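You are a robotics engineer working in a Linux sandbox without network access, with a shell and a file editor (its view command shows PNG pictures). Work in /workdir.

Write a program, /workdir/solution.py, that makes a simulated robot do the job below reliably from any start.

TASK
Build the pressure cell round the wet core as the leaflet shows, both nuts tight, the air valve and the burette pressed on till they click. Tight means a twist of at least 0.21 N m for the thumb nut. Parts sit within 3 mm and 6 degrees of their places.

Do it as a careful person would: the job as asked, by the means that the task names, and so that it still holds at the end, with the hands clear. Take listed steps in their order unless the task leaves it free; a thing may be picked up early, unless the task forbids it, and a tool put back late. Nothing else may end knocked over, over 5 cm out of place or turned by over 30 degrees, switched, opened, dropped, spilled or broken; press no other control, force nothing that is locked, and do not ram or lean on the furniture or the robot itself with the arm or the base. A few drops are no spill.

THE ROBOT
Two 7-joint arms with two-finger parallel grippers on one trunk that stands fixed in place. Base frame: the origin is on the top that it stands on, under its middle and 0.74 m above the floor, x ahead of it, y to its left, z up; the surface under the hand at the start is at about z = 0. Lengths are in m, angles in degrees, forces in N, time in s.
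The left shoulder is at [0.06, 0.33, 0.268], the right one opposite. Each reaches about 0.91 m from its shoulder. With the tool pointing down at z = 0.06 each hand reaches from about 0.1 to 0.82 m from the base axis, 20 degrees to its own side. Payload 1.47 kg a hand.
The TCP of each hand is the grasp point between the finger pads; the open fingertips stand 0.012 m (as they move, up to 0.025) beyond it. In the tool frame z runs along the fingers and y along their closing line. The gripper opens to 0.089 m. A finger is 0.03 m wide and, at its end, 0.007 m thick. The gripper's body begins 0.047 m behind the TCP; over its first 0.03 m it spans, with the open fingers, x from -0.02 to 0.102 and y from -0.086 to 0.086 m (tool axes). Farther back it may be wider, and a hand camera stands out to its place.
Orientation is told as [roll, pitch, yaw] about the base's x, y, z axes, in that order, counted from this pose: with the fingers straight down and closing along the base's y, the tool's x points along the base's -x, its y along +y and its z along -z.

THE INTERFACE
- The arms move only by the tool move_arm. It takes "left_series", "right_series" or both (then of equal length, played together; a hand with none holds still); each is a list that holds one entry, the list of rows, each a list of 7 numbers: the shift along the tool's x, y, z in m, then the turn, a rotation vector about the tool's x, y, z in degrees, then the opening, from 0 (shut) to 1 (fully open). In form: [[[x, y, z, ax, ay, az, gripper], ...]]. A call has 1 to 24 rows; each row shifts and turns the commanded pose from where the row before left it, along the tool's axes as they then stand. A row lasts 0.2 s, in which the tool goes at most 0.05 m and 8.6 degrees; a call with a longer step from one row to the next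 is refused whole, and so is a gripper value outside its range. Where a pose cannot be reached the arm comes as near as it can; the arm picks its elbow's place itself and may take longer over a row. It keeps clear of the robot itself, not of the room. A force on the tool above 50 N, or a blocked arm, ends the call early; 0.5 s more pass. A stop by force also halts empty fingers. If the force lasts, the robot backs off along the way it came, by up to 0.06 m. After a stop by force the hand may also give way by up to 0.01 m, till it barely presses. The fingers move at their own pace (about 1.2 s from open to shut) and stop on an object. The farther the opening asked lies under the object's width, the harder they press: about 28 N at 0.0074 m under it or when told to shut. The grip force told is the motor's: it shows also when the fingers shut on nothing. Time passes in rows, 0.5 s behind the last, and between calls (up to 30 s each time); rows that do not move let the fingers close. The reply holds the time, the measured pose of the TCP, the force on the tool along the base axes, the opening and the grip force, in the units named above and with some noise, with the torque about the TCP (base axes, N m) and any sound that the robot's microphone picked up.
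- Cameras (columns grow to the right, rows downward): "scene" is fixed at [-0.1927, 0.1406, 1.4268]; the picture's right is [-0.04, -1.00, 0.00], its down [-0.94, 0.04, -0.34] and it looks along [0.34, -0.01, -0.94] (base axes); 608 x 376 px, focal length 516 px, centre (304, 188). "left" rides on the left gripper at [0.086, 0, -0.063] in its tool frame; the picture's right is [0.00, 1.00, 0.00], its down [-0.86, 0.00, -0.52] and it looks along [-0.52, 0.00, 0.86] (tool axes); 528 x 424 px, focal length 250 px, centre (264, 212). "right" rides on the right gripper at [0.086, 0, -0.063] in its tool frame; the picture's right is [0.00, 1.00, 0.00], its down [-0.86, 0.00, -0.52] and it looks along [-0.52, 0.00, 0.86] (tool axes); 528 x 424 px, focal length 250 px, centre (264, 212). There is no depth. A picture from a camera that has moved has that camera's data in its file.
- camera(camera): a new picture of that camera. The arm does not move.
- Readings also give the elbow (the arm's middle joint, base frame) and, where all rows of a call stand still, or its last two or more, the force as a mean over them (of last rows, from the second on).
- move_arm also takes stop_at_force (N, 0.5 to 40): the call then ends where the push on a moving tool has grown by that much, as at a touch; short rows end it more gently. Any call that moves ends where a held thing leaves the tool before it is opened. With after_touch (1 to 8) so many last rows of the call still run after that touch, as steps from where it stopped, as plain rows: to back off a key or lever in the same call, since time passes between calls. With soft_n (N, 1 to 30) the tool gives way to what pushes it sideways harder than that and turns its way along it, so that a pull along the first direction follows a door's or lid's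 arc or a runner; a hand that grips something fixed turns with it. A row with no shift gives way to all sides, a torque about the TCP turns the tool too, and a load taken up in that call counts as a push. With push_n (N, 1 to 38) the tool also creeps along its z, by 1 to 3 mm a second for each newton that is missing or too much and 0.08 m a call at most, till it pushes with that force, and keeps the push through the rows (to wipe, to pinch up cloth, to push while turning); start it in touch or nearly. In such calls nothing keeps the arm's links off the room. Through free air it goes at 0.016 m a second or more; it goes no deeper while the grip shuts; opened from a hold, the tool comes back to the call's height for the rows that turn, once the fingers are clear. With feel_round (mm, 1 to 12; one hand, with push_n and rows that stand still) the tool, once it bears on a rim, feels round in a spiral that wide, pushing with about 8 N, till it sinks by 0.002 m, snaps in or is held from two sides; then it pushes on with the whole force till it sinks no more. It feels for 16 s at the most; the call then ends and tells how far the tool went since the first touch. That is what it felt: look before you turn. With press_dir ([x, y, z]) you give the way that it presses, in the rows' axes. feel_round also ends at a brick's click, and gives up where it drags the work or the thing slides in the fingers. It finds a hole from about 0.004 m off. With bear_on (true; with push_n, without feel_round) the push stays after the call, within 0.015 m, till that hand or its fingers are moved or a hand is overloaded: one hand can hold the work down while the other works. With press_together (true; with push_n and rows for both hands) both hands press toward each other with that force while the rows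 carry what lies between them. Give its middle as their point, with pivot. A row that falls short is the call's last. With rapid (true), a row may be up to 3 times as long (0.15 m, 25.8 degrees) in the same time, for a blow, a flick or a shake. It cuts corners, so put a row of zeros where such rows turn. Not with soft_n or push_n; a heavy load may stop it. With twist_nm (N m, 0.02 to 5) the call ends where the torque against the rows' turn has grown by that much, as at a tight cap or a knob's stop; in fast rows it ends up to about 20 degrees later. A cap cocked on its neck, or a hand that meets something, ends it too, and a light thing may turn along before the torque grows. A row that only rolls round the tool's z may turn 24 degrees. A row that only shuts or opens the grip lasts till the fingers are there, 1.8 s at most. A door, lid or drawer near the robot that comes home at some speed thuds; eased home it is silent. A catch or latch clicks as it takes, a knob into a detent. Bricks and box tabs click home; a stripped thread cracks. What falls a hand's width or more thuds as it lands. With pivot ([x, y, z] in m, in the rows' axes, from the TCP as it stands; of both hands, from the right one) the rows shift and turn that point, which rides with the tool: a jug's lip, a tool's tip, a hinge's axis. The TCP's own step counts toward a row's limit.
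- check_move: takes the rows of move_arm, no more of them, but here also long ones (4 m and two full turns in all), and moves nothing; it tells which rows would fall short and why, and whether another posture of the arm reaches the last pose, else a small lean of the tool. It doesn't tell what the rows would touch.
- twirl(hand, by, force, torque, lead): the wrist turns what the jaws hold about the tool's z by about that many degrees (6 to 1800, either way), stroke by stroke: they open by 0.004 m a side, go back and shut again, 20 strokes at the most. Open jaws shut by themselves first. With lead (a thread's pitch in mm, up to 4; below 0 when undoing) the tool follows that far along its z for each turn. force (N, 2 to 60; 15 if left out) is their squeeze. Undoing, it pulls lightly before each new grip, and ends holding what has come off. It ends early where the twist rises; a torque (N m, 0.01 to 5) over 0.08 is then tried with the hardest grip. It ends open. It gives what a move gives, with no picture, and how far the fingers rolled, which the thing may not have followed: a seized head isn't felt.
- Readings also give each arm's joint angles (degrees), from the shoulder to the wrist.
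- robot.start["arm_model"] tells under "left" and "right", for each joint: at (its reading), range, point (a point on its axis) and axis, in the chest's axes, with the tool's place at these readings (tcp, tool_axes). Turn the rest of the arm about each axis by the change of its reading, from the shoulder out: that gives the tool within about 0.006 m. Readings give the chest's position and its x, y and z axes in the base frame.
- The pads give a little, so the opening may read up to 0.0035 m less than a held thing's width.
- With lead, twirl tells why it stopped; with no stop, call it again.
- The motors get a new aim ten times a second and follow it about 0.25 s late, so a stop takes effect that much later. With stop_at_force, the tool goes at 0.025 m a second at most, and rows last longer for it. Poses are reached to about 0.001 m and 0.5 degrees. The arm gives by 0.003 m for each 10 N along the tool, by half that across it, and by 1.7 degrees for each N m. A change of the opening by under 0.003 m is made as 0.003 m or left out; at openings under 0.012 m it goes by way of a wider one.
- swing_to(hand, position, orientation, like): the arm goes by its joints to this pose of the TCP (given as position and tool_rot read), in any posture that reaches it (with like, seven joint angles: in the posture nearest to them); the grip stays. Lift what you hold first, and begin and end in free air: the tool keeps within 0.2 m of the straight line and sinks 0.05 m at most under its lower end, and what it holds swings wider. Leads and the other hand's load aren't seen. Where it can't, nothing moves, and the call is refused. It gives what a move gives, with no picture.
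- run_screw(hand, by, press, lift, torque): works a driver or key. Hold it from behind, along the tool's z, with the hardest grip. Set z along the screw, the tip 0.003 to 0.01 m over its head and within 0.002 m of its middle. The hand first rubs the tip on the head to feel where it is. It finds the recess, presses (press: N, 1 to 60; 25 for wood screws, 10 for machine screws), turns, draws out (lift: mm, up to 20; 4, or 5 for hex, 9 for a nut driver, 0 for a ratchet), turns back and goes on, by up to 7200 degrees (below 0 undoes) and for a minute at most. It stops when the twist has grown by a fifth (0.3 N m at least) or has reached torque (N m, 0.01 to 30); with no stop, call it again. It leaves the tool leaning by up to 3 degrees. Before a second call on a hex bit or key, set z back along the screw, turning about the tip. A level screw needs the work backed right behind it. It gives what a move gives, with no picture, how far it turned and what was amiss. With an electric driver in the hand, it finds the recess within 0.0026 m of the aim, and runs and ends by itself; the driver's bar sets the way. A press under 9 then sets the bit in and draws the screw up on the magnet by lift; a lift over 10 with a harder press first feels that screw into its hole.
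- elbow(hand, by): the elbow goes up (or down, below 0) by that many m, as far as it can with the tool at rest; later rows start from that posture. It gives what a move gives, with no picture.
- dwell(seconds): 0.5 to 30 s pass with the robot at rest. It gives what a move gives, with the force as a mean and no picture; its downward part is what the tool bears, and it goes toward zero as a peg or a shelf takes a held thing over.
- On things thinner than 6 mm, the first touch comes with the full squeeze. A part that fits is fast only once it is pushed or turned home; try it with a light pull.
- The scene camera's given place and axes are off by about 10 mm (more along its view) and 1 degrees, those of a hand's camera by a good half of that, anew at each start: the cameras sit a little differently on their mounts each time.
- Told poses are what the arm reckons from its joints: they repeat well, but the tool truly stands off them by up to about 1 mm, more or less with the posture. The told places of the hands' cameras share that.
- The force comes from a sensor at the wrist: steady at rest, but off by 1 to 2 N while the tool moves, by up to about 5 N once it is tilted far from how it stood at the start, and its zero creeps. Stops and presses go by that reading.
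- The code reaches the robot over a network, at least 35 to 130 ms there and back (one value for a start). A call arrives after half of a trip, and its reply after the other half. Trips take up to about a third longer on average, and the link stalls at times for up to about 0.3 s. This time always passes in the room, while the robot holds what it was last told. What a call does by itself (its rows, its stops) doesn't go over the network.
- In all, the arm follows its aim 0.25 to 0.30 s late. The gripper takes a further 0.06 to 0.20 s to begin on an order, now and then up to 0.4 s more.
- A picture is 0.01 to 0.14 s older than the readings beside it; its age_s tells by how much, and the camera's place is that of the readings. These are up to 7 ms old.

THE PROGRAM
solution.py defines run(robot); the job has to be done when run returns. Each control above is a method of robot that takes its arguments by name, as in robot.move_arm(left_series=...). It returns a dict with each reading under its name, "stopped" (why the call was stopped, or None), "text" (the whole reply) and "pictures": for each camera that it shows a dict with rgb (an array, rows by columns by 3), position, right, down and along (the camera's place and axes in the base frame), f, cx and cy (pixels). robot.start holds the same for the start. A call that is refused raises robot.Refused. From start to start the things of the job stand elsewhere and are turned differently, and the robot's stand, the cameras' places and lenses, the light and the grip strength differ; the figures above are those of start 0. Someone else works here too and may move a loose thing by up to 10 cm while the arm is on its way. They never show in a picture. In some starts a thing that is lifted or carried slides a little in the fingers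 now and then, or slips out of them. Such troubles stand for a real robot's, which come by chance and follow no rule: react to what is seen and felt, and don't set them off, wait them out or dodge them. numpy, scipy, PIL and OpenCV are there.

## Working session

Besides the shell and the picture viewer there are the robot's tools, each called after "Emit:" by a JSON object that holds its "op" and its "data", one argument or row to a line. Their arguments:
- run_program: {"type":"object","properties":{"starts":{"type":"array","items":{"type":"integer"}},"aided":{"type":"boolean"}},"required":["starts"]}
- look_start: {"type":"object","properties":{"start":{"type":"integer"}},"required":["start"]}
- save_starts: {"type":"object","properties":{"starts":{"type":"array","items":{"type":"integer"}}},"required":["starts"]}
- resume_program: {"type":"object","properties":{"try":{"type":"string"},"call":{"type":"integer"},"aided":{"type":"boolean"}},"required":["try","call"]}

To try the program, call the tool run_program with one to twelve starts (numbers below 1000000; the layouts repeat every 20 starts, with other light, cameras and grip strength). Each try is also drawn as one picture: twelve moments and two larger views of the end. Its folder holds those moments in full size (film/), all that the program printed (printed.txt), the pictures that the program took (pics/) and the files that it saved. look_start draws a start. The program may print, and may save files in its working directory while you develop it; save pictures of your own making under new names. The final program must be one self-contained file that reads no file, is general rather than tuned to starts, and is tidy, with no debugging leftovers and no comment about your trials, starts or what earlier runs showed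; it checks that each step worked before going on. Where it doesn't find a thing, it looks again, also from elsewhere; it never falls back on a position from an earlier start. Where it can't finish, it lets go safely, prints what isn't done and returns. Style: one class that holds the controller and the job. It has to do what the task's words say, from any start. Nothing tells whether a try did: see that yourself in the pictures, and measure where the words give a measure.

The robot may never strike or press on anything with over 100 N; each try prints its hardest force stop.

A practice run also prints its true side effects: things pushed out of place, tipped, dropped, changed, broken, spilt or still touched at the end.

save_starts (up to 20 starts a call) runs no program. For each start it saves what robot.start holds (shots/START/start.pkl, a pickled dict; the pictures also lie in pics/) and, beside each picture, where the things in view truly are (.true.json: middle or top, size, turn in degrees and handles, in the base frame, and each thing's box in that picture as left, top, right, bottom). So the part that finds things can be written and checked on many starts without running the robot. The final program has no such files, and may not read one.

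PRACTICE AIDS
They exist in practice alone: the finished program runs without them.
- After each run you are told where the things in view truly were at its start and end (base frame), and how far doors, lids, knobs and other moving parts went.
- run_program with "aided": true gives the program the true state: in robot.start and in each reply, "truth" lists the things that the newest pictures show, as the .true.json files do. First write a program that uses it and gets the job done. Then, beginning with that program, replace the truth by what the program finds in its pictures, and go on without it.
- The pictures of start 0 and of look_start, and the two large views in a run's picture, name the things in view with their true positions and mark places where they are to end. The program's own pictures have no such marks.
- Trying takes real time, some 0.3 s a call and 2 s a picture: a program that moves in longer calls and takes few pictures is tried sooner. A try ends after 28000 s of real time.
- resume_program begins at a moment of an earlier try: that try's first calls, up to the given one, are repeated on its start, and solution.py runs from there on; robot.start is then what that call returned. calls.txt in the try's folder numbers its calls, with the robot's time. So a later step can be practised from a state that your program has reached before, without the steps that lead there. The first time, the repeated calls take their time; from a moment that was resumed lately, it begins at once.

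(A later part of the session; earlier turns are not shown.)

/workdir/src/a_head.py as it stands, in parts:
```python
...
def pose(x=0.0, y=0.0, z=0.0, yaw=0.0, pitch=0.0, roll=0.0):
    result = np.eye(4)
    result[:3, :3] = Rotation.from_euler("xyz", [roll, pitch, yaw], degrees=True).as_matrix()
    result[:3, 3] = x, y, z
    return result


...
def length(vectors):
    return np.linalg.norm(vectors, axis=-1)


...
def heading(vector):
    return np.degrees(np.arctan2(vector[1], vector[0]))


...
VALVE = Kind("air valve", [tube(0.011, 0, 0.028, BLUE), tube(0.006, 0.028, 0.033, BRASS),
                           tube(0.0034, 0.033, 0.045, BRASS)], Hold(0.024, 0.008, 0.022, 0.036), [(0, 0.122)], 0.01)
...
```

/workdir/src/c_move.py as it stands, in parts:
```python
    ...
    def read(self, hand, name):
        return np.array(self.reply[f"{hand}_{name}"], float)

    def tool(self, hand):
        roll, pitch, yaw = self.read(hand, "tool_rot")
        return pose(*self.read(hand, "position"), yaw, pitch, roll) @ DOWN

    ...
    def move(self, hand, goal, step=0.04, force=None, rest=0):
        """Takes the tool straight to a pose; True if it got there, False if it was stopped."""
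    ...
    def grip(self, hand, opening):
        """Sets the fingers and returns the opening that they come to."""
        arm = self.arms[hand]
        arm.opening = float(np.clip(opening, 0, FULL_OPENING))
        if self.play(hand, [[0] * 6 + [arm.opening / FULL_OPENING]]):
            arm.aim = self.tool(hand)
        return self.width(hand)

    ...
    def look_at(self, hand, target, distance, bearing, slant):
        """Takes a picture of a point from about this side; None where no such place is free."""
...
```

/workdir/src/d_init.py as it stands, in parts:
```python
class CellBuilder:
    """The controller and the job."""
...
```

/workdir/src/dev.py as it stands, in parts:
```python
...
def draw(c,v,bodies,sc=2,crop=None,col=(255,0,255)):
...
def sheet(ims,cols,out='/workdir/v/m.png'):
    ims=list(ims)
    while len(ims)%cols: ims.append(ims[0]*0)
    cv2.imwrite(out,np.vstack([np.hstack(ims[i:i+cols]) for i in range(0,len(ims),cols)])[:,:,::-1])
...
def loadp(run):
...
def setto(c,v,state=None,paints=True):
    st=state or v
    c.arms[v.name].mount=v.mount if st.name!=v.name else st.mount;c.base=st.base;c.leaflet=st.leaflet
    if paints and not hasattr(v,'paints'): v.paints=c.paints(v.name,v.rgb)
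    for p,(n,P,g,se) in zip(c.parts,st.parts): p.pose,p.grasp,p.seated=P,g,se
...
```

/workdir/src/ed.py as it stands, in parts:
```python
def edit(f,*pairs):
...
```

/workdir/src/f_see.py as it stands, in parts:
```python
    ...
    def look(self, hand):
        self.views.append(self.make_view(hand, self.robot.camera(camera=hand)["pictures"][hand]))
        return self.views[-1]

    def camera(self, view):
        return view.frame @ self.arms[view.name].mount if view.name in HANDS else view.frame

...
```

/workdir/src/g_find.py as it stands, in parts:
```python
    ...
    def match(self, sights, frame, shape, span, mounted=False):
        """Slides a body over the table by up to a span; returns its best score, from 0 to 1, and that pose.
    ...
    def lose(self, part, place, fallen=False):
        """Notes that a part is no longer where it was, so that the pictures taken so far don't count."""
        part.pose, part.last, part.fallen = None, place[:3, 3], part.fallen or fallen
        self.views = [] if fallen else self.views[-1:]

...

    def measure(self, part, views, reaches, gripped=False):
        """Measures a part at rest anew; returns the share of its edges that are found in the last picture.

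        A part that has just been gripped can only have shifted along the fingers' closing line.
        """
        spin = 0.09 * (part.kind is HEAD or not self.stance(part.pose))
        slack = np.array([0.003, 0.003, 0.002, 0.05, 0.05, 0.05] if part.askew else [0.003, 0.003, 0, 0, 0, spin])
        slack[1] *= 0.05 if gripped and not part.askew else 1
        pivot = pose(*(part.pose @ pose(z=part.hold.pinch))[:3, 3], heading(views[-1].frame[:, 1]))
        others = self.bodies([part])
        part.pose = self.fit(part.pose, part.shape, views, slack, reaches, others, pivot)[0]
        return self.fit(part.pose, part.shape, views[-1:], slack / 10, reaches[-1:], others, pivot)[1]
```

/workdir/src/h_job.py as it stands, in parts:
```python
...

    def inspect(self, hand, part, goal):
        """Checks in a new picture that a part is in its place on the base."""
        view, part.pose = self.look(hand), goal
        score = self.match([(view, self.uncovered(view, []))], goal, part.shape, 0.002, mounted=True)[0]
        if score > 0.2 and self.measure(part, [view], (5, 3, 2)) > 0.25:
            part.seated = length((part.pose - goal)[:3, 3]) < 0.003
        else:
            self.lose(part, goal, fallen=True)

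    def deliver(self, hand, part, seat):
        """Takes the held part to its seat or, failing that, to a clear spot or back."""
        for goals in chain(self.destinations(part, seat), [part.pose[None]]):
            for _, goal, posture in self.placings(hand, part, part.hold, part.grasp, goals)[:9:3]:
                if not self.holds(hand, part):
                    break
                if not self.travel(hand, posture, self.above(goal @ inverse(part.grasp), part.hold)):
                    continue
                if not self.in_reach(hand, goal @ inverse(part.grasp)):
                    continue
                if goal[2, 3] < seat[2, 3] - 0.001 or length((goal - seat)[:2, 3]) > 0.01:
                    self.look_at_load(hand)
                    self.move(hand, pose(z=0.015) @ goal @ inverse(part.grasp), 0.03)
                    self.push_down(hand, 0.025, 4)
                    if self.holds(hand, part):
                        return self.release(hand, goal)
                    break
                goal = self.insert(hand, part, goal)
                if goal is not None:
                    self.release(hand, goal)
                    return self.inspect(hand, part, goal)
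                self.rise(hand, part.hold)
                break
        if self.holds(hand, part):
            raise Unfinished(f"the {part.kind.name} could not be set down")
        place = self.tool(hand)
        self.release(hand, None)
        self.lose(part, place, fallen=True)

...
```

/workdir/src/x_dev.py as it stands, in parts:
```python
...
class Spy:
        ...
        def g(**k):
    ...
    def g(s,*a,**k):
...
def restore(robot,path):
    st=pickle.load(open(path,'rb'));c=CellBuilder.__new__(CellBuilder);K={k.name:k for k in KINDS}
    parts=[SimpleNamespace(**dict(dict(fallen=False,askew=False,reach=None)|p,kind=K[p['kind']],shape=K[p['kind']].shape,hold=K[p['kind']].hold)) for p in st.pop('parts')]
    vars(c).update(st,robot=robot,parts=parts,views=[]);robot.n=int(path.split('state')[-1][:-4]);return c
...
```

```bash
cd /workdir/src; cat x_dev.py x_exp.py z_run.py mk.sh dev.py ed.py t38.py t27.py an.py tr.sh; ls /workdir /workdir/tries 2>/dev/null | tail -40
```

```text
import pickle,time,traceback,os
np.set_printoptions(precision=4,suppress=True,linewidth=200)
T0=time.time();TR=open('trace.txt','w',buffering=1);DEPTH=[0];PICS=[];CTX=[]
def say(*a): print('  '*DEPTH[0],*a,file=TR)
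def short(x):
    if isinstance(x,SimpleNamespace): return x.kind.name if hasattr(x,'kind') else 'view%s'%getattr(x,'n','')
    if isinstance(x,Kind): return x.name
    if isinstance(x,Style): return 'S(%s%d,%d,%g)'%('' if x.hold.final else 'w%g,low%g,'%(x.hold.width,x.hold.low),x.yaw,x.tilt,x.aside)
    if isinstance(x,set): return str(len(x))
    if isinstance(x,np.ndarray): return 'P%s/%d'%(x[:3,3].round(4),round(np.degrees(np.arccos(np.clip(abs(x[2,2]),0,1))))) if x.shape==(4,4) else str(x.round(0).astype(int)) if x.shape==(7,) else 'arr'
    if isinstance(x,(tuple,list)): return '('+','.join(short(y) for y in x[:5])+')' if not isinstance(x,Solid) else 's'
    if isinstance(x,(float,np.floating)): return '%.4g'%x
    return str(x)[:60]
class Spy:
    def __init__(s,r): s.r=r;s.start=r.start;s.Refused=r.Refused;s.n=0;s.clock=r.start['clock'];s.truth=None
    def __getattr__(s,n):
        f=getattr(s.r,n)
        def g(**k):
            try: r=f(**k)
            except s.r.Refused as e:
                say('REFUSED',n,{a:np.round(b,2).tolist() if isinstance(b,list) else b for a,b in k.items() if 'series' not in a},e);raise
            s.n+=1;s.clock=r.get('clock',s.clock);s.truth=r.get('truth',s.truth)
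            h=k.get('hand') or ('left' if 'left_series' in k else 'right')
            o={a:b for a,b in k.items() if 'series' not in a and a not in('hand','press_dir')}
            if n=='check_move' and 'every row' not in r['text']: say('CHECK',r['text'][:200])
            if n=='twirl' or (n=='move_arm' and (o or r['stopped'] or r.get('heard'))) or (n=='swing_to' and (r['stopped'] or r.get('heard'))):
                say('#%d'%s.n,n,o if n!='swing_to' else '',r[h+'_position'],r[h+'_tool_rot'],'w',r[h+'_gripper_width'],'F',r[h+'_wrist_force'],'M',r[h+'_moment'],{a:str(b)[:200 if 'feel' in a or n=='twirl' or 'push_n' in k else 45] for a,b in r.items() if not a.startswith(('left','right','chest','clock','truth','pictures','text','stopped in')) and b})
            return r
        return g
def save(s,f): pickle.dump({x:y for x,y in vars(s).items() if x not in('robot','parts','views','overview')}|{'parts':[dict(vars(p),kind=p.kind.name,shape=None,hold=None) for p in s.parts]},open(f,'wb'))
def traced(name):
    f=getattr(CellBuilder,name)
    def g(s,*a,**k):
        quiet=name in('measure','proud','holds','settle','grip','plan','lose','look_at_load','look_at','travel','park')
        if not quiet: say('>',name,short(list(a)),'t=%.0f #%d w=%.0f'%(s.robot.clock,s.robot.n,time.time()-T0));DEPTH[0]+=1;CTX.append(name)
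        g0=s.arms[a[0]].load.grasp if name=='look_at_load' else None
        if name in('install','tighten'):
            save(s,'state%d.pkl'%s.robot.n)
        try: r=f(s,*a,**k)
        finally:
            if not quiet: DEPTH[0]-=1;CTX.pop()
        if g0 is not None:
            g1=s.arms[a[0]].load.grasp;say('load',short(r),'shift',((g1-g0)[:3,3]*1000).round(2),'turn',Rotation.from_matrix(g1[:3,:3]@g0[:3,:3].T).as_rotvec(degrees=True).round(1))
        elif name=='measure': say('measure',short(list(a[:2])),short(a[0].pose),short(r))
        elif name in('travel','park','look_at'):
            if not r: say('FAILED',name,short(list(a)))
        elif quiet: say(name,short(list(a)),'=',short(r))
        elif r is not None: say('<',name,short(r))
        return r
    setattr(CellBuilder,name,g)
for _n in 'learn_room install tighten twirl find_parts plan pick approach deliver insert measure look_at_load settle press_home release inspect lose travel park look_at stand_back feel_round'.split():
    if hasattr(CellBuilder,_n): traced(_n)
_look,_search,_proud,_fit,_match=CellBuilder.look,CellBuilder.search,CellBuilder.proud,CellBuilder.fit,CellBuilder.match
def look(s,h):
    v=_look(s,h);v.n=len(PICS);a=s.arms[h]
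    PICS.append(dict(n=v.n,name=h,jpg=cv2.imencode('.png',v.rgb)[1],frame=v.frame,f=v.f,centre=v.centre,balls=v.balls,width=s.width(h),mount=a.mount,ctx='/'.join(CTX),call=s.robot.n,base=s.base,leaflet=s.leaflet,
        parts=[(p.kind.name,p.pose,p.grasp,p.seated) for p in s.parts],truth=s.robot.truth))
    return v
def search(s,shape,*a,**k):
    r=_search(s,shape,*a,**k);say('search',[k.name for k in KINDS if k.shape is shape],len(s.views),short(r),'askew'*bool(k));return r
def proud(s,*a):
    r=_proud(s,*a);say('proud %.1f side'%(r*1000),((s.tool(a[0])@s.arms[a[0]].load.grasp-a[1])[:2,3]*1000).round(2));return r
def fit(s,frame,shape,*a,**k):
    r=_fit(s,frame,shape,*a,**k)
    if shape is BASE and s.base is not None: say('base fit',((r[0]-frame)[:3,3]*1000).round(2),'%.2f'%heading((r[0]@inverse(frame))[:,0]),'share %.2f'%r[1])
    return r
def match(s,*a,**k):
    r=_match(s,*a,**k)
    if k: say('match %.2f'%r[0])
    return r
CellBuilder.look,CellBuilder.search,CellBuilder.proud,CellBuilder.fit,CellBuilder.match=look,search,proud,fit,match
RESUME=None
def restore(robot,path):
    st=pickle.load(open(path,'rb'));c=CellBuilder.__new__(CellBuilder);K={k.name:k for k in KINDS}
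    parts=[SimpleNamespace(**dict(dict(fallen=False,askew=False,reach=None)|p,kind=K[p['kind']],shape=K[p['kind']].shape,hold=K[p['kind']].hold)) for p in st.pop('parts')]
    vars(c).update(st,robot=robot,parts=parts,views=[]);robot.n=int(path.split('state')[-1][:-4]);return c
def run(robot):
    robot=Spy(robot);t=time.process_time()
    try:
        if RESUME: resumed(restore(robot,RESUME))
        else: CellBuilder(robot).build()
    except Exception: traceback.print_exc();say(traceback.format_exc())
    print('END cpu=%.0f wall=%.0f'%(time.process_time()-t,time.time()-T0));pickle.dump(PICS,open('pics.pkl','wb'))
def run(robot):
    import re
    robot=Spy(robot);st=restore(robot,'/workdir/runs/022_start98/state195.pkl');c=CellBuilder(robot)
    c.base,c.leaflet,c.walls,c.table,c.floor=st.base,st.leaflet,st.walls,st.table,0.15
    room=pickle.load(open('/workdir/src/room58.pkl','rb'))['parts']
    for p,t in zip(c.parts,room): p.pose=t['pose']
    part=min([p for p in c.parts if p.kind is SPACER],key=lambda p:p.pose[0,3]);print(part.pose[:2,3])
    for hand in HANDS:
        S=[Style(SPACER.hold,y,t*sg,a*sg) for t in (15,30,45,60,70) for a in (0,0.005) for sg,ys in ((-1,(135,165,195)),(1,(315,345,15))) for y in ys]
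        T=[c.grasp_pose(part,s) for s in S];M,Q=c.rate(hand,T,part,SPACER.hold,0.034);out=[]
        for s,t,m,q in zip(S,T,M,Q):
            if m<0: continue
            if not c.travel(hand,q,c.above(t,SPACER.hold)): out.append('%s notravel'%short(s));continue
            c.grip(hand,0.034)
            r=robot.r.check_move(**{hand+'_series':[np.array(c.rows_to(hand,t,0.02),float).tolist()]})['text']
            out.append('%s m%.1f tcp%s %s'%(short(s),m,(t[:3,3]*1000).round().astype(int).tolist(),re.findall(r'short by ([\d.]+)',r)[-1:] if 'fall short' in r else 'OK'))
        print(hand,' | '.join(out))


def run(robot):
    CellBuilder(robot).build()
cd /workdir/src; cat a_head.py d_init.py b_geom.py c_move.py e_plan.py f_see.py g_find.py h_job.py "$@" > ../solution.py; python -m py_compile ../solution.py; rm -rf ../__pycache__
import pickle,numpy as np,cv2,sys,time,os
np.set_printoptions(precision=4,suppress=True,linewidth=170)
FILES='a_head d_init b_geom c_move e_plan f_see g_find h_job'.split()
exec(''.join(open(f'/workdir/src/{f}.py').read() for f in FILES if os.path.exists(f'/workdir/src/{f}.py')))
def load(run):
    LOG,TR,start=pickle.load(open(f'/workdir/runs/{run}/log.pkl','rb'))
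    c=CellBuilder(SimpleNamespace(start=start));V=[]
    for n in ('scene','left','right'):
        v=c.make_view(n,start['pictures'][n]);v.tag='start';v.truth=start.get('truth');V.append(v)
    for h,tag,r,p,T in LOG:
        c.reply=r;v=c.make_view(h,p);v.tag=tag;v.truth=T;v.reply=r;V.append(v)
    return c,V,TR
def draw(c,v,bodies,sc=2,crop=None,col=(255,0,255)):
    im=cv2.resize(v.rgb,None,fx=sc,fy=sc,interpolation=cv2.INTER_CUBIC);eye=c.camera(v)[:3,3];U=[]
    for F,sh in bodies:
        le=(inverse(F)@c.camera(v))[:3,3];P,_=c.outline(sh,le,3*max(length(le),0.08)/v.f);P=carry(F,P)
        P=P[c.trace(eye,P-eye,list(bodies)+[f for f in v.fingers],-0.0003)[0]>=1];u=(c.project(v,P)[0]+0.5)*sc-0.5;U.append(u)
        for p in u[(abs(u)<5000).all(1)]: cv2.circle(im,(int(round(p[0])),int(round(p[1]))),1 if sc>2 else 0,col,-1)
    if crop:
        m=(U[0].min(0)+U[0].max(0))/2 if len(U[0]) else (264*sc,212*sc);im=cv2.getRectSubPix(im,crop,(float(round(m[0]))+0.5,float(round(m[1]))+0.5))
    return im
def sheet(ims,cols,out='/workdir/v/m.png'):
    ims=list(ims)
    while len(ims)%cols: ims.append(ims[0]*0)
    cv2.imwrite(out,np.vstack([np.hstack(ims[i:i+cols]) for i in range(0,len(ims),cols)])[:,:,::-1])
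def truth_parts(TR):
    out=[]
    for t in TR:
        for k in KINDS:
            if k.name==t['name']:
                x,y,z=t['centre'];h=max(s.middle[2]+s.half[2] for s in k.shape)
                P=pose(x,y,t['foot_top_z'][0],t['yaw']) if t['tilt']<45 else pose(x,y,z,t['yaw'],90)@pose(z=-h/2)
                out.append(SimpleNamespace(kind=k,shape=k.shape,pose=P))
    return out
def truth_leaflet(TR):
    L=[t for t in TR if t['name']=='leaflet'][0];return pose(*L['centre'][:2],0,L['yaw'])@pose(y=-0.095)@SHEET_LEAN
K={k.name:k for k in KINDS}
def loadp(run):
    import glob
    d=glob.glob(f'/workdir/runs/*{run}*')[-1] if not os.path.isdir(f'/workdir/runs/{run}') else f'/workdir/runs/{run}'
    P=pickle.load(open(d+'/pics.pkl','rb'));s=int(d.split('start')[-1])%20
    c=CellBuilder(SimpleNamespace(start=pickle.load(open(f'/workdir/shots/{s}/start.pkl','rb'))));V=[]
    c.greens=dict.fromkeys(c.greens,0)
    for p in P:
        v=SimpleNamespace(**p);v.rgb=cv2.imdecode(p['jpg'],1);v.fingers=[(v.frame,c.finger_shape(min(v.width,FULL_OPENING)))];V.append(v)
    return c,V
def setto(c,v,state=None,paints=True):
    st=state or v
    c.arms[v.name].mount=v.mount if st.name!=v.name else st.mount;c.base=st.base;c.leaflet=st.leaflet
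    if paints and not hasattr(v,'paints'): v.paints=c.paints(v.name,v.rgb)
    for p,(n,P,g,se) in zip(c.parts,st.parts): p.pose,p.grasp,p.seated=P,g,se
def overlay(c,V,i,sc=2,crop=None,after=True):
    v=V[i];setto(c,v,V[min(i+after,len(V)-1)],False);B=[]
    for p,(n,P,g,se) in zip(c.parts,v.parts):
        if p.grasp is not None: B.insert(0,(v.frame@p.grasp,p.shape))
        elif g is not None: B.insert(0,(v.frame@g,p.shape))
        elif p.pose is not None: B.append((p.pose,p.shape))
    if c.base is not None: B.append((c.base,BASE))
    im=draw(c,v,B,sc) if B else cv2.resize(v.rgb,None,fx=sc,fy=sc)
    if crop: im=np.ascontiguousarray(im[int(crop[1]*sc):int(crop[3]*sc),int(crop[0]*sc):int(crop[2]*sc)])
    cv2.putText(im,f'{i} {v.name[0]} {v.ctx.split("/")[-1]}',(3,14),0,0.5,(255,255,0),1);return im
def state(run,n):
    st=pickle.load(open(f'/workdir/runs/{run}/state{n}.pkl' if run else n,'rb'));c=CellBuilder.__new__(CellBuilder)
    parts=[SimpleNamespace(**dict(dict(fallen=False,askew=False,reach=None)|p,kind=K[p['kind']],shape=K[p['kind']].shape,hold=K[p['kind']].hold)) for p in st.pop('parts')]
    vars(c).update(st,parts=parts,views=[]);return c
def edit(f,*pairs):
    s=open(f).read()
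    for a,b in pairs:
        if isinstance(a,tuple):
            i=s.index(a[0]);j=s.index(a[1],i) if a[1] else len(s);s=s[:i]+b+s[j:]
        else:
            assert s.count(a)==1,(f,a,s.count(a));s=s.replace(a,b)
    open(f,'w').write(s)
from dev import *
import glob,re
for d in sorted(sum([glob.glob(f'/workdir/runs/{a}*') for a in sys.argv[1:]],[])):
    P=pickle.load(open(d+'/pics.pkl','rb'));out=[]
    for p,q in zip(P,P[1:]+P[-1:]):
        T=[t for t in p['truth'] or [] if t['name']=='air valve' and t['centre'][2]>0.1]
        n,F,g,se=[x for x in p['parts'] if x[0]=='air valve'][0]
        if T and T[0]['tilt']<45 and not se and p['ctx'].endswith(('insert','inspect')):
            off=(np.array(T[0]['centre'][:2])-p['base'][:2,3]);a=p['frame'][:2,1];b=np.array([a[1],-a[0]]);b*=np.sign(b@p['frame'][:2,2])
            out.append('%s%d'%('' if g is not None else '=>',T[0]['tilt'])+('' if g is not None else ' off(%.1f,%.1f) z%.3f'%(off@b*1e3,off@a*1e3,T[0]['centre'][2])))
    tr=open(d+'/trace.txt').read();tr=tr[tr.find('install (air valve'):tr.find('install (burette')]
    rows=[re.search(r"force': (\d+)\} (\[.*?\]) (\[.*?\]) w",l) for l in tr.split('\n') if 'stop_at_force' in l]
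    rows=[(int(m[1]),eval(m[2]),eval(m[3])) for m in rows if m and int(m[1])>=10]
    if rows:
        k=max(i for i,r in enumerate(rows) if r[0]==10);R=lambda r:pose(*r[1],r[2][2],r[2][1],r[2][0]);a=(R(rows[k])@DOWN)[:2,1];b=np.array([a[1],-a[0]]);b*=np.sign(b@(R(rows[k])@DOWN)[:2,2])
        out.append(' '.join('%d:(%.1f,%.1f,%.1f)p%.1f'%(r[0],*(np.array([b,a])@np.subtract(r[1],rows[k][1])[:2]*1e3),r[1][2]*1e3-rows[k][1][2]*1e3,r[2][1]) for r in rows[k:]))
    print(d[-3:],' '.join(out))
import pickle,glob,sys,numpy as np
for d in sorted(glob.glob(f'/workdir/runs/{sys.argv[1]}*')):
    P=pickle.load(open(d+'/pics.pkl','rb'));last={}
    if d.endswith('82') and len(sys.argv)>2: print(P[-1]['truth'][:3])
    for p in P:
        for t in p['truth'] or []:
            if t['centre'][2]>0.03 and t['name']!='leaflet': last[t['name']]=t
    print(d[-3:],' '.join('%s:%s'%(n.split()[-1][:3],t.get('tilt')) for n,t in last.items()))
import sys,glob,re,os,numpy as np
def flush(cur,out):
    s=' ; '.join(out)
    if out and not re.fullmatch(r'(plan \w+,S\(\d+,\d+,0\) ; )?snap\d+|(\d+T? ?;? ?)+',s): print(' ',cur,'|',s[:int(os.environ.get('W',400))])
for d in sorted(sum([glob.glob(f'/workdir/runs/{a}*') for a in sys.argv[1:]],[])):
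    print('==',d.split('/')[-1]);cur='';out=[];L=[re.sub(' +',' ',l.strip()) for l in open(d+'/trace.txt')]
    for i,l in enumerate(L):
        o=None
        if l.startswith(('> install','> tighten')):
            flush(cur,out);cur=(l.split('(')[1].split(',')[0].split(' ')[-1] if 'install' in l else 'tighten')+l[l.rindex(' #'):l.rindex(' w')];out=[]
        elif l.startswith('plan') and l.endswith('None'): o='NOPLAN'
        elif l.startswith('plan'): plan=l[l.index('= (')+3:l.rindex(',[')];o='plan '+plan if out or re.search(r'S\(w|,-?[1-9]\d?,0\)',plan) else None
        elif l.startswith('lose'): o='LOSE'+l[5:].split('P[')[0].split(' ')[-1]+l.split('P[')[1].split(']')[0]
        elif l.startswith(('FAILED','REFUSED','CHECK','Traceback')): o=l[:15] if l[0]=='F' else l[:18] if l[0]=='R' else l[:110]
        elif l.startswith('< pick False'): o='nopick'
        elif l.startswith('load'):
            v=np.array(l.split('[')[1].split(']')[0].split(),float);t=np.array(l.split('[')[2].split(']')[0].split(),float)
            if abs(v).max()>1.2 or abs(t).max()>1.5: o=f'slid{l.split()[1][4:]}{v.round(1).tolist()}/{t[1]}'
        elif l.startswith('measure') and L[i-1].startswith('match') and float(l.split()[-1])<0.4 or l.startswith('match') and float(l.split()[1])<0.35: o='WEAK'+l[:5]+l.split()[-1][:4]
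        elif l.startswith('search') and cur and out: o='s'+l.split("'")[1].split()[-1][:3]+l.split('(')[1][:4]
        elif 'heard' in l: o=l[l.index("'heard'")+9:].split("'")[1]+(l.split("stop_at_force': ")[1].split('}')[0] if 'stop_at_force' in l else '')
        elif l.startswith('< twirl'): o=l[9:].split(',')[0].split('.')[0]+('' if 'None' in l else 'T' if 'rose' in l else 'H' if 'too hard' in l else l[12:90])
        elif "'stop_at_force': 8" in l and 'stopped' in l: o='TOUCH'+l.split()[0]
        elif l.startswith('#') and 'stop_at_force' not in l and 'twirl' not in l and "'stopped'" in l: o='STOP'+l.split()[0]+l[l.index("'stopped'")+10:][:50]
        if o: out.append(o)
    flush(cur,out)
grep -v "> find_parts\|> pick\|> approach\|> release\|> deliver\|< approach True\|< pick True\|< insert P\|> feel_round" /workdir/runs/$1/trace.txt | sed 's/^ *//; s/  */ /g; s/move_arm //; s/stopped in row/row/; s/stop_at_force/f/' | cut -c1-${2:-170}
/workdir:
a.py
base0.npy
circ.py
dv.py
exp1.py
exp2.py
fitbase.py
lib0.py
lib1.py
lm.py
lm2.py
mont.py
pics
pr.sh
run.py
runs
sheet.py
shots
solution.py
src
start0
t1.py
v
```

```bash
cd /workdir/src; ls ../runs/026_start155/ | head -30; sh tr.sh 026_start155 230 | sed -n '/install (air valve/,/install (burette/p' | head -70; python t38.py 025 026
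```

```text
calls.txt
film
film.png
pics
pics.pkl
printed.txt
solution.py
state109.pkl
state131.pkl
state153.pkl
state175.pkl
state199.pkl
state223.pkl
state245.pkl
state307.pkl
state348.pkl
state38.pkl
state63.pkl
state87.pkl
trace.txt
> install (air valve,P[0. 0. 0.122]/0) t=770 #307 w=1827
plan (air valve,P[0.4139 0.1803 0.122 ]/0,0) = (left,S(0,40,0),[ 41 -7 0 140 -61 30 93])
measure (air valve,(view86)) P[0.489 0.0526 0.011 ]/90 0.8889
measure (air valve,(view86,view87)) P[0.4896 0.052 0.011 ]/90 0.8925
#314 {'f': 8} [0.4616, 0.0506, 0.0313] [0.0, 40.0, -177.9] w 0.0364 F [-1.7, -1.6, 1.4] M [0.24, -0.09, 0.16] {}
measure (air valve,(view87,view88)) P[0.4899 0.0531 0.011 ]/90 0.7899
#316 {'f': 8} [0.4615, 0.0511, 0.031] [-0.1, 39.9, -177.0] w 0.0364 F [-1.7, -1.3, 1.5] M [0.21, -0.07, 0.13] {}
measure (air valve,(view89)) P[0.4899 0.0529 0.011 ]/90 0.7778
> insert (left,air valve,P[0.4139 0.1803 0.122 ]/0) t=788 #322 w=1870
load view90 shift [-1.02 0.22 1.47] turn [ 0. -2. -0.]
load view91 shift [ 0.02 -0.01 0. ] turn [-0. 0. 0.]
base fit [ 0.62 0.71 -0.55] -0.01 share 0.92
settle (left,P[0.4295 0.1954 0.1639]/48) = P[ 0.0005 -0.0002 -0.0007]/0
#329 {'f': 10} [0.4302, 0.1956, 0.1608] [-0.8, -48.6, -134.9] w 0.022 F [2.4, 1.1, -4.2] M [-0.42, 0.68, -0.11] {'stopped': 'row 6 (left hand): the force on th'}
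proud 10.1 side [0.41 0.06]
proud 10.1 side [0.41 0.06]
proud 10.1 side [0.41 0.06]
settle (left,P[0.4305 0.1954 0.1639]/48) = P[ 0.0001 -0.0001 0.0005]/0
#332 {'f': 10} [0.4308, 0.1955, 0.1609] [-0.6, -48.3, -135.2] w 0.022 F [2.4, 1.2, -4.3] M [-0.44, 0.67, -0.1] {'stopped': 'row 7 (left hand): the force on th'}
proud 10.1 side [1.13 0.06]
proud 10.1 side [1.13 0.06]
proud 10.1 side [1.13 0.06]
settle (left,P[0.43 0.1963 0.1639]/48) = P[-0. -0.0001 0.0005]/0
#337 {'f': 10} [0.4301, 0.1964, 0.1607] [-1.0, -48.5, -134.7] w 0.022 F [2.2, 1.1, -3.8] M [-0.42, 0.7, -0.14] {'stopped': 'row 6 (left hand): the force on th'}
proud 10.0 side [0.31 0.93]
proud 10.0 side [0.31 0.93]
proud 10.0 side [0.31 0.93]
settle (left,P[0.429 0.1963 0.1639]/48) = P[-0.0004 0.0004 -0.0006]/0
#342 {'f': 10} [0.4288, 0.1938, 0.1572] [-0.6, -48.6, -135.0] w 0.022 F [2.1, -1.8, -2.5] M [-0.49, 0.69, -0.11] {'stopped': 'row 9 (left hand): the force on th'}
proud 6.5 side [-0.93 -1.8 ]
proud 6.5 side [-0.93 -1.8 ]
> press_home (left,P[0.4146 0.181 0.1214]/0) t=812 #342 w=1952
#343 {'f': 14} [0.4295, 0.1943, 0.1528] [-0.6, -48.6, -135.2] w 0.022 F [3.1, -2.2, -6.6] M [-0.47, 0.63, -0.08] {'stopped': 'row 6 (left hand): the force on th'}
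proud 2.1 side [-0.28 -1.25]
#344 {'f': 20} [0.4293, 0.1941, 0.1513] [-0.6, -48.5, -134.9] w 0.022 F [2.2, -2.2, -3.3] M [-0.45, 0.61, -0.05] {'stopped': 'row 7 (left hand): the force on th', 'heard': 'snap'}
#345 {'f': 20} [0.4293, 0.194, 0.1512] [-0.7, -48.5, -135.1] w 0.022 F [2.3, -2.0, -3.2] M [-0.46, 0.68, -0.06] {'stopped': 'row 6 (left hand): the force on th'}
< press_home True
> inspect (left,air valve,P[0.4146 0.181 0.1214]/0) t=820 #347 w=1978
match 0.76
measure (air valve,(view92)) P[0.4166 0.1814 0.1214]/0 0.7402
> install (burette,P[0.106 0. 0.028]/0) t=820 #348 w=1980
122 0 0 =>0 off(-0.3,0.5) z0.144 10:(0.0,0.0,0.0)p-50.1 14:(0.2,-0.1,-0.5)p-49.7 20:(-0.6,-0.2,-5.5)p-50.2 20:(-0.6,-0.2,-5.5)p-50.2
125 
127 1 1 =>0 off(0.3,0.6) z0.144 10:(0.0,0.0,0.0)p-50.2 14:(0.1,0.1,-1.0)p-50.3 20:(-0.3,0.3,-6.0)p-50.5 20:(-0.4,0.2,-6.1)p-50.6
130 0 0 =>0 off(-0.7,0.7) z0.144 10:(0.0,0.0,0.0)p-65.5 14:(0.1,-0.3,-2.6)p-65.3 20:(0.1,-0.3,-6.5)p-65.4 20:(0.1,-0.2,-6.5)p-65.3
131 0 0 =>0 off(-0.4,0.3) z0.144 10:(0.0,0.0,0.0)p-60.2 14:(-0.2,-0.2,-0.5)p-60.6 20:(-0.3,-0.4,-7.0)p-60.7 20:(-0.7,-0.4,-8.1)p-61.3
132 2 2 =>2 off(-0.3,1.3) z0.145 10:(0.0,0.0,0.0)p-64.8 14:(-0.5,-0.2,-1.4)p-65.4 20:(-0.4,0.0,-4.6)p-65.1 20:(-0.6,0.1,-4.7)p-65.3
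133 0 1 =>3 off(-0.8,1.4) z0.144 10:(0.0,0.0,0.0)p-49.7 14:(0.3,-0.1,-4.9)p-49.3 20:(0.3,0.0,-5.9)p-49.3 20:(0.1,0.1,-6.2)p-49.7
134 3 3 =>2 off(-1.2,-0.4) z0.144 10:(0.0,0.0,0.0)p64.8 14:(0.2,-0.1,-1.2)p65.0 20:(0.4,-0.4,-5.2)p64.9 20:(0.4,-0.3,-5.2)p65.0
136 0 0 =>0 off(0.2,0.5) z0.144 10:(0.0,0.0,0.0)p-44.9 14:(0.1,0.1,-3.3)p-44.7 14:(-0.2,-0.0,-5.7)p-44.9
137 0 0 =>1 off(0.8,-0.4) z0.144 10:(0.0,0.0,0.0)p-65.3 14:(0.1,-0.1,-1.6)p-65.1 20:(0.4,-0.2,-6.6)p-65.3 20:(0.1,-0.2,-6.9)p-65.6
138 1 0 =>1 off(0.1,0.3) z0.144 10:(0.0,0.0,0.0)p-65.2 14:(-0.2,-0.2,-2.8)p-65.6 20:(-0.5,-0.4,-6.5)p-65.8 20:(-0.4,-0.4,-6.3)p-65.5
139 1 2 =>1 off(1.1,1.1) z0.144 10:(0.0,0.0,0.0)p-48.9 14:(-0.1,-0.0,-1.2)p-49.0 20:(-0.2,0.1,-5.5)p-49.0 20:(-0.2,0.1,-5.5)p-49.0
140 0 1 =>1 off(0.3,0.4) z0.145 10:(0.0,0.0,0.0)p-50.3 14:(0.2,-0.1,-5.3)p-49.9 14:(0.3,0.1,-6.2)p-50.3
141 0 0 =>2 off(-0.5,0.6) z0.144 10:(0.0,0.0,0.0)p-50.4 14:(0.4,0.3,-5.3)p-49.8 14:(0.3,0.1,-5.8)p-49.9
143 0 0 =>0 off(-0.4,-0.1) z0.144 10:(0.0,0.0,0.0)p-55.4 14:(0.8,0.1,-2.2)p-55.6 20:(0.8,-0.0,-6.8)p-55.7 20:(0.6,0.1,-7.1)p-56.2
144 0 0 =>1 off(-0.1,-0.7) z0.144 10:(0.0,0.0,0.0)p-64.1 14:(0.3,-0.0,-5.7)p-63.6 14:(0.4,-0.0,-6.5)p-63.9
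145 1 1 =>0 off(0.3,0.9) z0.144 10:(0.0,0.0,0.0)p-55.2 14:(-0.4,0.0,-1.1)p-55.4 20:(-0.4,0.0,-5.6)p-55.4 20:(-0.3,-0.1,-5.6)p-55.3
146 1 1 =>3 off(0.4,-1.3) z0.144 10:(0.0,0.0,0.0)p-50.4 14:(0.2,-0.4,-5.9)p-50.3 14:(0.1,-0.6,-6.3)p-50.4
148 1 1 =>0 off(-0.8,0.8) z0.144 10:(0.0,0.0,0.0)p-65.1 14:(0.0,-0.3,-6.2)p-65.1 14:(0.1,-0.5,-6.8)p-65.4
149 0 0 =>1 off(0.6,-0.5) z0.144 10:(0.0,0.0,0.0)p-55.5 14:(0.1,0.3,-2.4)p-55.2 20:(0.2,0.1,-6.3)p-55.6 20:(0.3,0.2,-6.3)p-55.4
154 1 1 =>4 off(-0.7,-0.5) z0.144 10:(0.0,0.0,0.0)p65.3 14:(0.3,0.2,-5.1)p65.1 14:(0.1,0.2,-5.5)p65.4
155 0 2 =>5 off(-1.9,1.0) z0.145 10:(0.0,0.0,0.0)p-48.6 14:(-0.8,0.1,-4.4)p-48.6 20:(-0.6,0.1,-5.9)p-48.5 20:(-0.5,0.2,-6.0)p-48.5
157 0 0 =>0 off(-1.4,0.3) z0.144 10:(0.0,0.0,0.0)p-65.6 14:(0.1,0.1,-6.1)p-65.3 14:(-0.1,-0.1,-6.4)p-65.7
158 0 0 =>0 off(-0.3,0.5) z0.144 10:(0.0,0.0,0.0)p-65.0 14:(0.1,-0.1,-6.4)p-65.0 14:(0.1,-0.1,-6.5)p-65.1
```

```bash
cd /workdir/src; cat > x_exp.py <<'E'
def run(robot):
    robot=Spy(robot);st=restore(robot,'/workdir/runs/026_start155/state307.pkl');c=CellBuilder.__new__(CellBuilder);vars(c).update(vars(st));c.reply=robot.start
    h='left';c.arms[h].aim=c.tool(h);c.arms[h].opening=0.0
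    def rep(tag):
        r=robot.camera(camera=h);T=[t for t in r['truth'] if t['name']=='air valve']
        print(tag,c.read(h,'position'),'F',c.read(h,'wrist_force'),'M',c.read(h,'moment'),c.reply.get('heard'),[(t['centre'],t['tilt']) for t in T])
    d=np.array([-0.96,-0.28,0])
    rep('start')
    for s in (0.0012,0.0012):
        c.move(h,pose(*d*s)@c.arms[h].aim,rest=3);rep('shift')
    c.grip(h,0.031);rep('open')
    c.grip(h,0);rep('shut')
    for s in (0.0012,0.0012):
        c.move(h,pose(*d*s)@c.arms[h].aim,rest=3);rep('shift')
    c.grip(h,0.031);rep('open')
    c.move(h,pose(*-d*0.0024)@c.arms[h].aim,rest=1)
    c.grip(h,0);rep('shut')
    for f in (8,14,20,26,32):
        c.move(h,pose(z=0.012)@c.arms[h].aim,0.002,f);rep('pull %d'%f)
        if not c.reply['stopped']: break
E
sh mk.sh x_dev.py x_exp.py
```

```text
(no output)
```

Emit:
{"op": "resume_program", "data": {
  "try": "026_start155",
  "call": 345,
  "aided": true
}}

```text
start 155: the program ran to its end; ended at 834 s after 22 calls; force stops 0; side effects: pc valve is still touched; picture: runs/027_start155/film.png
truly, at the start (base frame, m): porous disc middle [0.524, 0.43, 0.006], turned 166.0 degrees; seal sleeve middle [0.403, 0.354, 0.008], turned -24.0 degrees; wet core middle [0.52, 0.285, 0.025], turned 106.0 degrees; seal collar middle [0.681, 0.319, 0.007], turned 92.0 degrees; cell head middle [0.297, 0.176, 0.018], turned -144.0 degrees; spacer middle [0.403, 0.017, 0.005], turned 11.0 degrees; spacer middle [0.266, 0.042, 0.005], turned 8.0 degrees; air valve middle [0.468, 0.051, 0.011], turned -177.0 degrees; burette middle [0.32, -0.055, 0.064], turned 161.0 degrees; thumb nut middle [0.144, 0.083, 0.008], turned -49.0 degrees; thumb nut middle [0.502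, 0.089, 0.008], turned -159.0 degrees; leaflet middle [0.536, -0.086, 0.133], turned -133.0 degrees
truly, at the end (base frame, m): seal sleeve middle [0.414, 0.18, 0.042], turned -73.0 degrees; wet core middle [0.415, 0.18, 0.066], turned 76.0 degrees; seal collar middle [0.414, 0.18, 0.089], turned 43.0 degrees; cell head middle [0.414, 0.18, 0.113], turned -135.0 degrees; spacer middle [0.448, 0.213, 0.112], turned 23.0 degrees; air valve middle [0.413, 0.182, 0.157], turned 46.0 degrees; burette middle [0.32, -0.055, 0.064], turned 161.0 degrees; thumb nut middle [0.447, 0.214, 0.125], turned 106.0 degrees; thumb nut middle [0.38, 0.147, 0.125], turned -45.0 degrees; leaflet middle [0.536, -0.086, 0.133], turned -133.0 degrees
start [0.4294 0.1941 0.1512] F [ 2.3 -2.  -3.2] M [-0.46  0.68 -0.06] None [([0.416, 0.181, 0.145], 6)]
shift [0.4291 0.1941 0.1514] F [ 4.3 -3.  -3.9] M [-0.46  0.6  -0.09] None [([0.416, 0.181, 0.145], 5)]
shift [0.429  0.1942 0.1514] F [ 6.1 -3.3 -5. ] M [-0.54  0.54  0.01] None [([0.416, 0.181, 0.145], 5)]
open [0.429  0.1942 0.1514] F [ 2.6  0.9 -4.3] M [-0.41  0.69 -0.13] None [([0.416, 0.181, 0.145], 5)]
shut [0.429  0.1942 0.1514] F [ 2.5  0.8 -3.9] M [-0.38  0.63 -0.11] None [([0.416, 0.181, 0.145], 5)]
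shift [0.4286 0.1944 0.1518] F [ 7.9 -1.6 -4.1] M [-0.44  0.5  -0.01] None [([0.415, 0.181, 0.145], 5)]
shift [0.4285 0.1944 0.1518] F [ 9.9 -2.1 -4.1] M [-0.48  0.44  0.05] None [([0.415, 0.181, 0.145], 5)]
open [0.4285 0.1944 0.1518] F [ 2.3  0.9 -4. ] M [-0.38  0.62 -0.12] None [([0.415, 0.181, 0.145], 5)]
shut [0.4279 0.1946 0.1521] F [ 6.1 -0.8 -3.2] M [-0.42  0.59 -0.08] None [([0.415, 0.182, 0.145], 6)]
pull 8 [0.4279 0.1947 0.1532] F [ 4.4 -0.2 -2. ] M [-0.42  0.63 -0.1 ] None [([0.415, 0.182, 0.146], 6)]
pull 14 [0.4262 0.195  0.1641] F [ 2.2  1.  -4.7] M [-0.43  0.67 -0.1 ] pop [([0.413, 0.182, 0.157], 5)]
```

```bash
cd /workdir/src; cat > t39.py <<'E'
from dev import *
c,V=loadp(sys.argv[1]);ims=[]
I=[i for i,v in enumerate(V) if [x for x in v.parts if x[0]=='air valve'][0][2] is not None or v.ctx.endswith('inspect') and not [x for x in v.parts if x[0]=='air valve'][0][3] and [x for x in v.parts if x[0]=='air valve'][0][1][2,3]<0.05 and sum(x[3] for x in v.parts)==9]
print(I)
for i in I:
    v=V[i];setto(c,v,V[i+1],False);g=[x for x in V[i+1].parts if x[0]=='air valve'][0]
    F=v.frame@g[2] if g[2] is not None else g[1]
    if g[2] is None and not v.ctx.endswith('inspect'): F=v.frame@[x for x in v.parts if x[0]=='air valve'][0][2]
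    im=draw(c,v,[(F,VALVE.shape)],3,(440,520));ims.append(im)
sheet(ims,3)
E
python t39.py 026_start155
```

```text
[90, 91]
```

View /workdir/v/m.png

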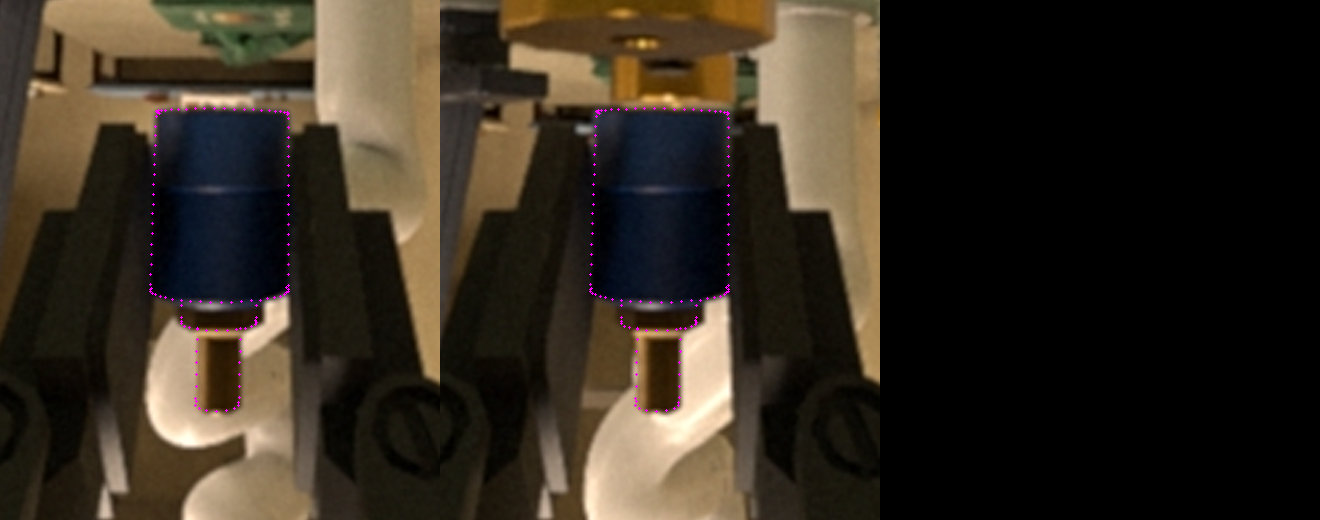

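```bash
cd /workdir/src; python t27.py 025; python t27.py 026; cat t35.py; python t35.py 025 026 2>&1 | tail -40 | cut -c1-200
```

```text
122 bur:0 dis:0 sle:0 cor:0 col:0 hea:0 spa:0 nut:0 val:0
125 bur:0
127 bur:0 dis:0 sle:0 cor:0 col:0 hea:0 spa:0 nut:0 val:0
130 bur:0 dis:0 sle:0 cor:0 col:0 hea:0 spa:0 nut:0 val:0
131 bur:0 dis:0 sle:0 cor:0 col:0 hea:0 spa:0 nut:0 val:0
132 bur:0 dis:0 sle:0 cor:0 col:0 hea:0 spa:0 nut:0 val:2
133 bur:0 dis:0 sle:0 cor:0 col:0 hea:0 spa:0 nut:0 val:3
134 bur:0 dis:0 sle:0 cor:0 col:0 hea:0 spa:0 nut:0 val:2
136 bur:0 dis:0 sle:0 cor:0 col:0 hea:0 spa:0 nut:0 val:0
137 bur:0 dis:0 sle:0 cor:0 col:0 hea:0 spa:0 nut:0 val:1
138 bur:55 dis:0 sle:0 cor:0 col:0 hea:0 spa:0 nut:0 val:1
139 bur:0 dis:0 sle:0 cor:0 col:0 hea:0 spa:0 nut:0 val:1
140 bur:0 dis:0 sle:0 cor:0 col:0 hea:0 spa:0 nut:0 val:1
141 bur:0 dis:0 sle:0 cor:0 col:0 hea:0 spa:0 nut:0 val:2
143 bur:0 dis:0 sle:0 cor:0 col:0 hea:0 spa:0 nut:0 val:0
144 bur:0 dis:0 sle:0 cor:0 col:0 hea:0 spa:0 nut:0 val:1
145 bur:0 dis:0 sle:0 cor:0 col:0 hea:0 spa:0 nut:0 val:0
146 bur:0 dis:0 sle:0 cor:0 col:0 hea:0 spa:0 nut:0 val:3
148 bur:0 dis:0 sle:0 cor:0 col:0 hea:0 spa:0 nut:0 val:0
149 bur:0 dis:0 sle:0 cor:0 col:0 hea:0 spa:0 nut:0 val:1
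154 bur:0 dis:0 sle:0 cor:0 col:0 hea:0 spa:0 nut:0 val:4
155 bur:0 dis:0 sle:0 cor:0 col:0 hea:0 spa:0 nut:0 val:5
157 bur:0 dis:0 sle:0 cor:0 col:0 hea:0 spa:0 nut:0 val:1
158 bur:0 dis:0 sle:0 cor:0 col:0 hea:0 spa:0 nut:0 val:0
from dev import *
import glob
for d in sorted(sum([glob.glob(f'/workdir/runs/{a}*') for a in sys.argv[1:]],[])):
    P=pickle.load(open(d+'/pics.pkl','rb'));ref=None;out=[]
    for p,q in zip(P,P[1:]):
        if not p.get('truth'): continue
        held=[(n,g) for n,F,g,se in (q if p['ctx'].endswith('pick') else p)['parts'] if g is not None]
        if not held: continue
        n,g=held[0];E=p['frame']@g@pose(z=height(K[n].shape)/2);T=[t for t in p['truth'] if t['name']==n and length(t['centre']-E[:3,3])<0.04]
        if not T: continue
        loc=(inverse(p['frame'])@[*T[0]['centre'],1])[:3]
        if p['ctx'].endswith('pick'): ref=loc;continue
        g2=[g for n2,F,g,se in q['parts'] if g is not None];g2=g2[0] if g2 else g
        err=loc-(g2@pose(z=height(K[n].shape)/2))[:3,3]
        if length(loc-ref)>0.002 or length(err)>0.0025: out.append('%s%d slid%s tilt%d err%s'%(n.split()[-1][:3],p['n'],((loc-ref)*1e3).round(0).astype(int).tolist(),T[0]['tilt'],(err*1e3).round(0).astype(int).tolist()))
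    if out: print(d[-3:],' | '.join(out)[:420])
130 nut77 slid[-1, 1, 2] tilt0 err[1, 1, 2]
133 bur97 slid[0, -1, -1] tilt1 err[5, -1, -1] | bur98 slid[0, 0, 0] tilt0 err[4, 0, 0] | bur99 slid[0, 0, -1] tilt0 err[5, 0, -1]
134 val95 slid[-2, 1, 1] tilt3 err[-1, 0, 1]
136 col49 slid[0, 0, -1] tilt3 err[5, 2, -6]
137 spa68 slid[2, 0, 0] tilt3 err[1, 1, 0]
138 bur106 slid[0, 1, 12] tilt0 err[0, 1, 12] | bur107 slid[-1, 1, 12] tilt4 err[-3, 1, 11] | bur108 slid[0, 0, 11] tilt1 err[-2, 0, 10] | bur109 slid[0, 1, 11] tilt4 err[-1, 1, 9] | bur110 slid[-9, 0
139 bur99 slid[0, 0, 1] tilt0 err[3, 0, -1] | bur100 slid[1, 0, 0] tilt2 err[3, 0, -2]
140 spa56 slid[0, 0, -1] tilt1 err[0, -3, 0] | spa57 slid[0, 0, 0] tilt1 err[0, -3, 0]
145 cor35 slid[0, 0, 4] tilt0 err[0, 0, 1] | cor36 slid[-1, 1, 4] tilt0 err[-1, 0, 1] | hea49 slid[0, 0, 7] tilt0 err[0, 0, 1] | hea50 slid[0, 0, 6] tilt1 err[0, 0, 0]
146 nut73 slid[0, -1, 2] tilt0 err[0, 0, 0] | nut74 slid[0, 0, 3] tilt1 err[0, 1, 0]
149 nut82 slid[0, 0, 4] tilt0 err[0, 0, 0] | nut83 slid[0, 0, 3] tilt1 err[0, 0, 0]
```

```bash
cd /workdir/src; cp h_job.py old/h_job_026.py; cp g_find.py old/g_find_026.py; python - <<'E'
from ed import edit
edit('h_job.py',(('    def inspect(self','    def deliver(self'),'''    def shows(self, part, frame, views):
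        """Whether the pictures show a part at about this pose on the base, where it is then measured."""
        part.pose = frame
        score = self.match([(view, view.paints) for view in views], frame, part.shape, 0.002, mounted=True)[0]
        return score > 0.2 and self.measure(part, views, (5, 4, 3, 2), leaning=part.kind is VALVE) > 0.25

    def inspect(self, hand, part, goal):
        """Checks in new pictures that a part is in its place on the base.

        One that is in doubt is looked at from two more sides, and so is the valve, which can click on at a slant.
        """
        views, bearing = [self.look(hand)], heading(goal[:3, 3] - self.arms[hand].shoulder)
        found = part.kind is not VALVE and self.shows(part, goal, views)
        if not found:
            more = [self.look_at(hand, goal[:3, 3], 0.22, bearing + turn, 40) for turn in (-45, 45)]
            found = self.shows(part, goal, [view for view in more if view] or views)
        if found:
            part.seated = length((part.pose - goal)[:3, 3]) < 0.003 and lean(part.pose) < 4
        else:
            self.lose(part, goal, fallen=True)

'''))
edit('g_find.py',('reaches, gripped=False):','reaches, gripped=False, leaning=False):'),
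('''        slack = np.array([0.003, 0.003, 0.002, 0.05, 0.05, 0.05] if part.askew else [0.003, 0.003, 0, 0, 0, spin])
        slack[1] *= 0.05 if gripped and not part.askew else 1
''','''        if part.askew or leaning:
            slack = np.array([0.003, 0.003, 0.002, 0.05, 0.05, 0.05])
        else:
            slack = np.array([0.003, 0.00015 if gripped else 0.003, 0, 0, 0, spin])
'''))
E
grep -n "lean" a_head.py b_geom.py c_move.py e_plan.py f_see.py g_find.py h_job.py
```

```text
a_head.py:120:# yaw: the side from which the tool comes; tilt: its lean about the closing line; aside: its shift along the pads.
c_move.py:167:        goals = [pose(*target, bearing + turn, -lean) @ DOWN @ pose(z=-distance - back, yaw=90)
c_move.py:170:                 for back in (0, 0.06) for lean in (slant, 25, 40)]
e_plan.py:22:        leaning = deep._replace(final=False) if part.kind in SHALLOW else hold
e_plan.py:24:        ways += [(leaning, tilt, 0) for tilt in (15, -15, 30, -30, 45, -45) if not hold.wall or abs(tilt) < 45]
e_plan.py:36:        lean = np.degrees(np.arccos(np.clip(part.pose[2, 2], -1, 1))) - 90 * (1 - stance)
e_plan.py:37:        level = pose(*(part.pose @ pose(z=hold.pinch))[:3, 3], bearing, lean) @ pose(yaw=-bearing * abs(stance))
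g_find.py:195:        leaning = [pose(yaw=yaw, pitch=pitch) @ rest @ pose(*-kind.shape[0].middle) for rest in upright[::3]
g_find.py:197:        other_score, other = self.search(part.shape, leaning, (0.012, 0.026, 0.04, 0.054), askew=True)
g_find.py:243:    def measure(self, part, views, reaches, gripped=False, leaning=False):
g_find.py:249:        if part.askew or leaning:
h_job.py:134:        return score > 0.2 and self.measure(part, views, (5, 4, 3, 2), leaning=part.kind is VALVE) > 0.25
h_job.py:147:            part.seated = length((part.pose - goal)[:3, 3]) < 0.003 and lean(part.pose) < 4
h_job.py:202:                shunned |= {(hand, style._replace(yaw=(style.yaw + turn) % 360, tilt=style.tilt + lean))
h_job.py:203:                            for turn in (-30, -15, 0, 15, 30) for lean in (-5, 0, 5)}
```

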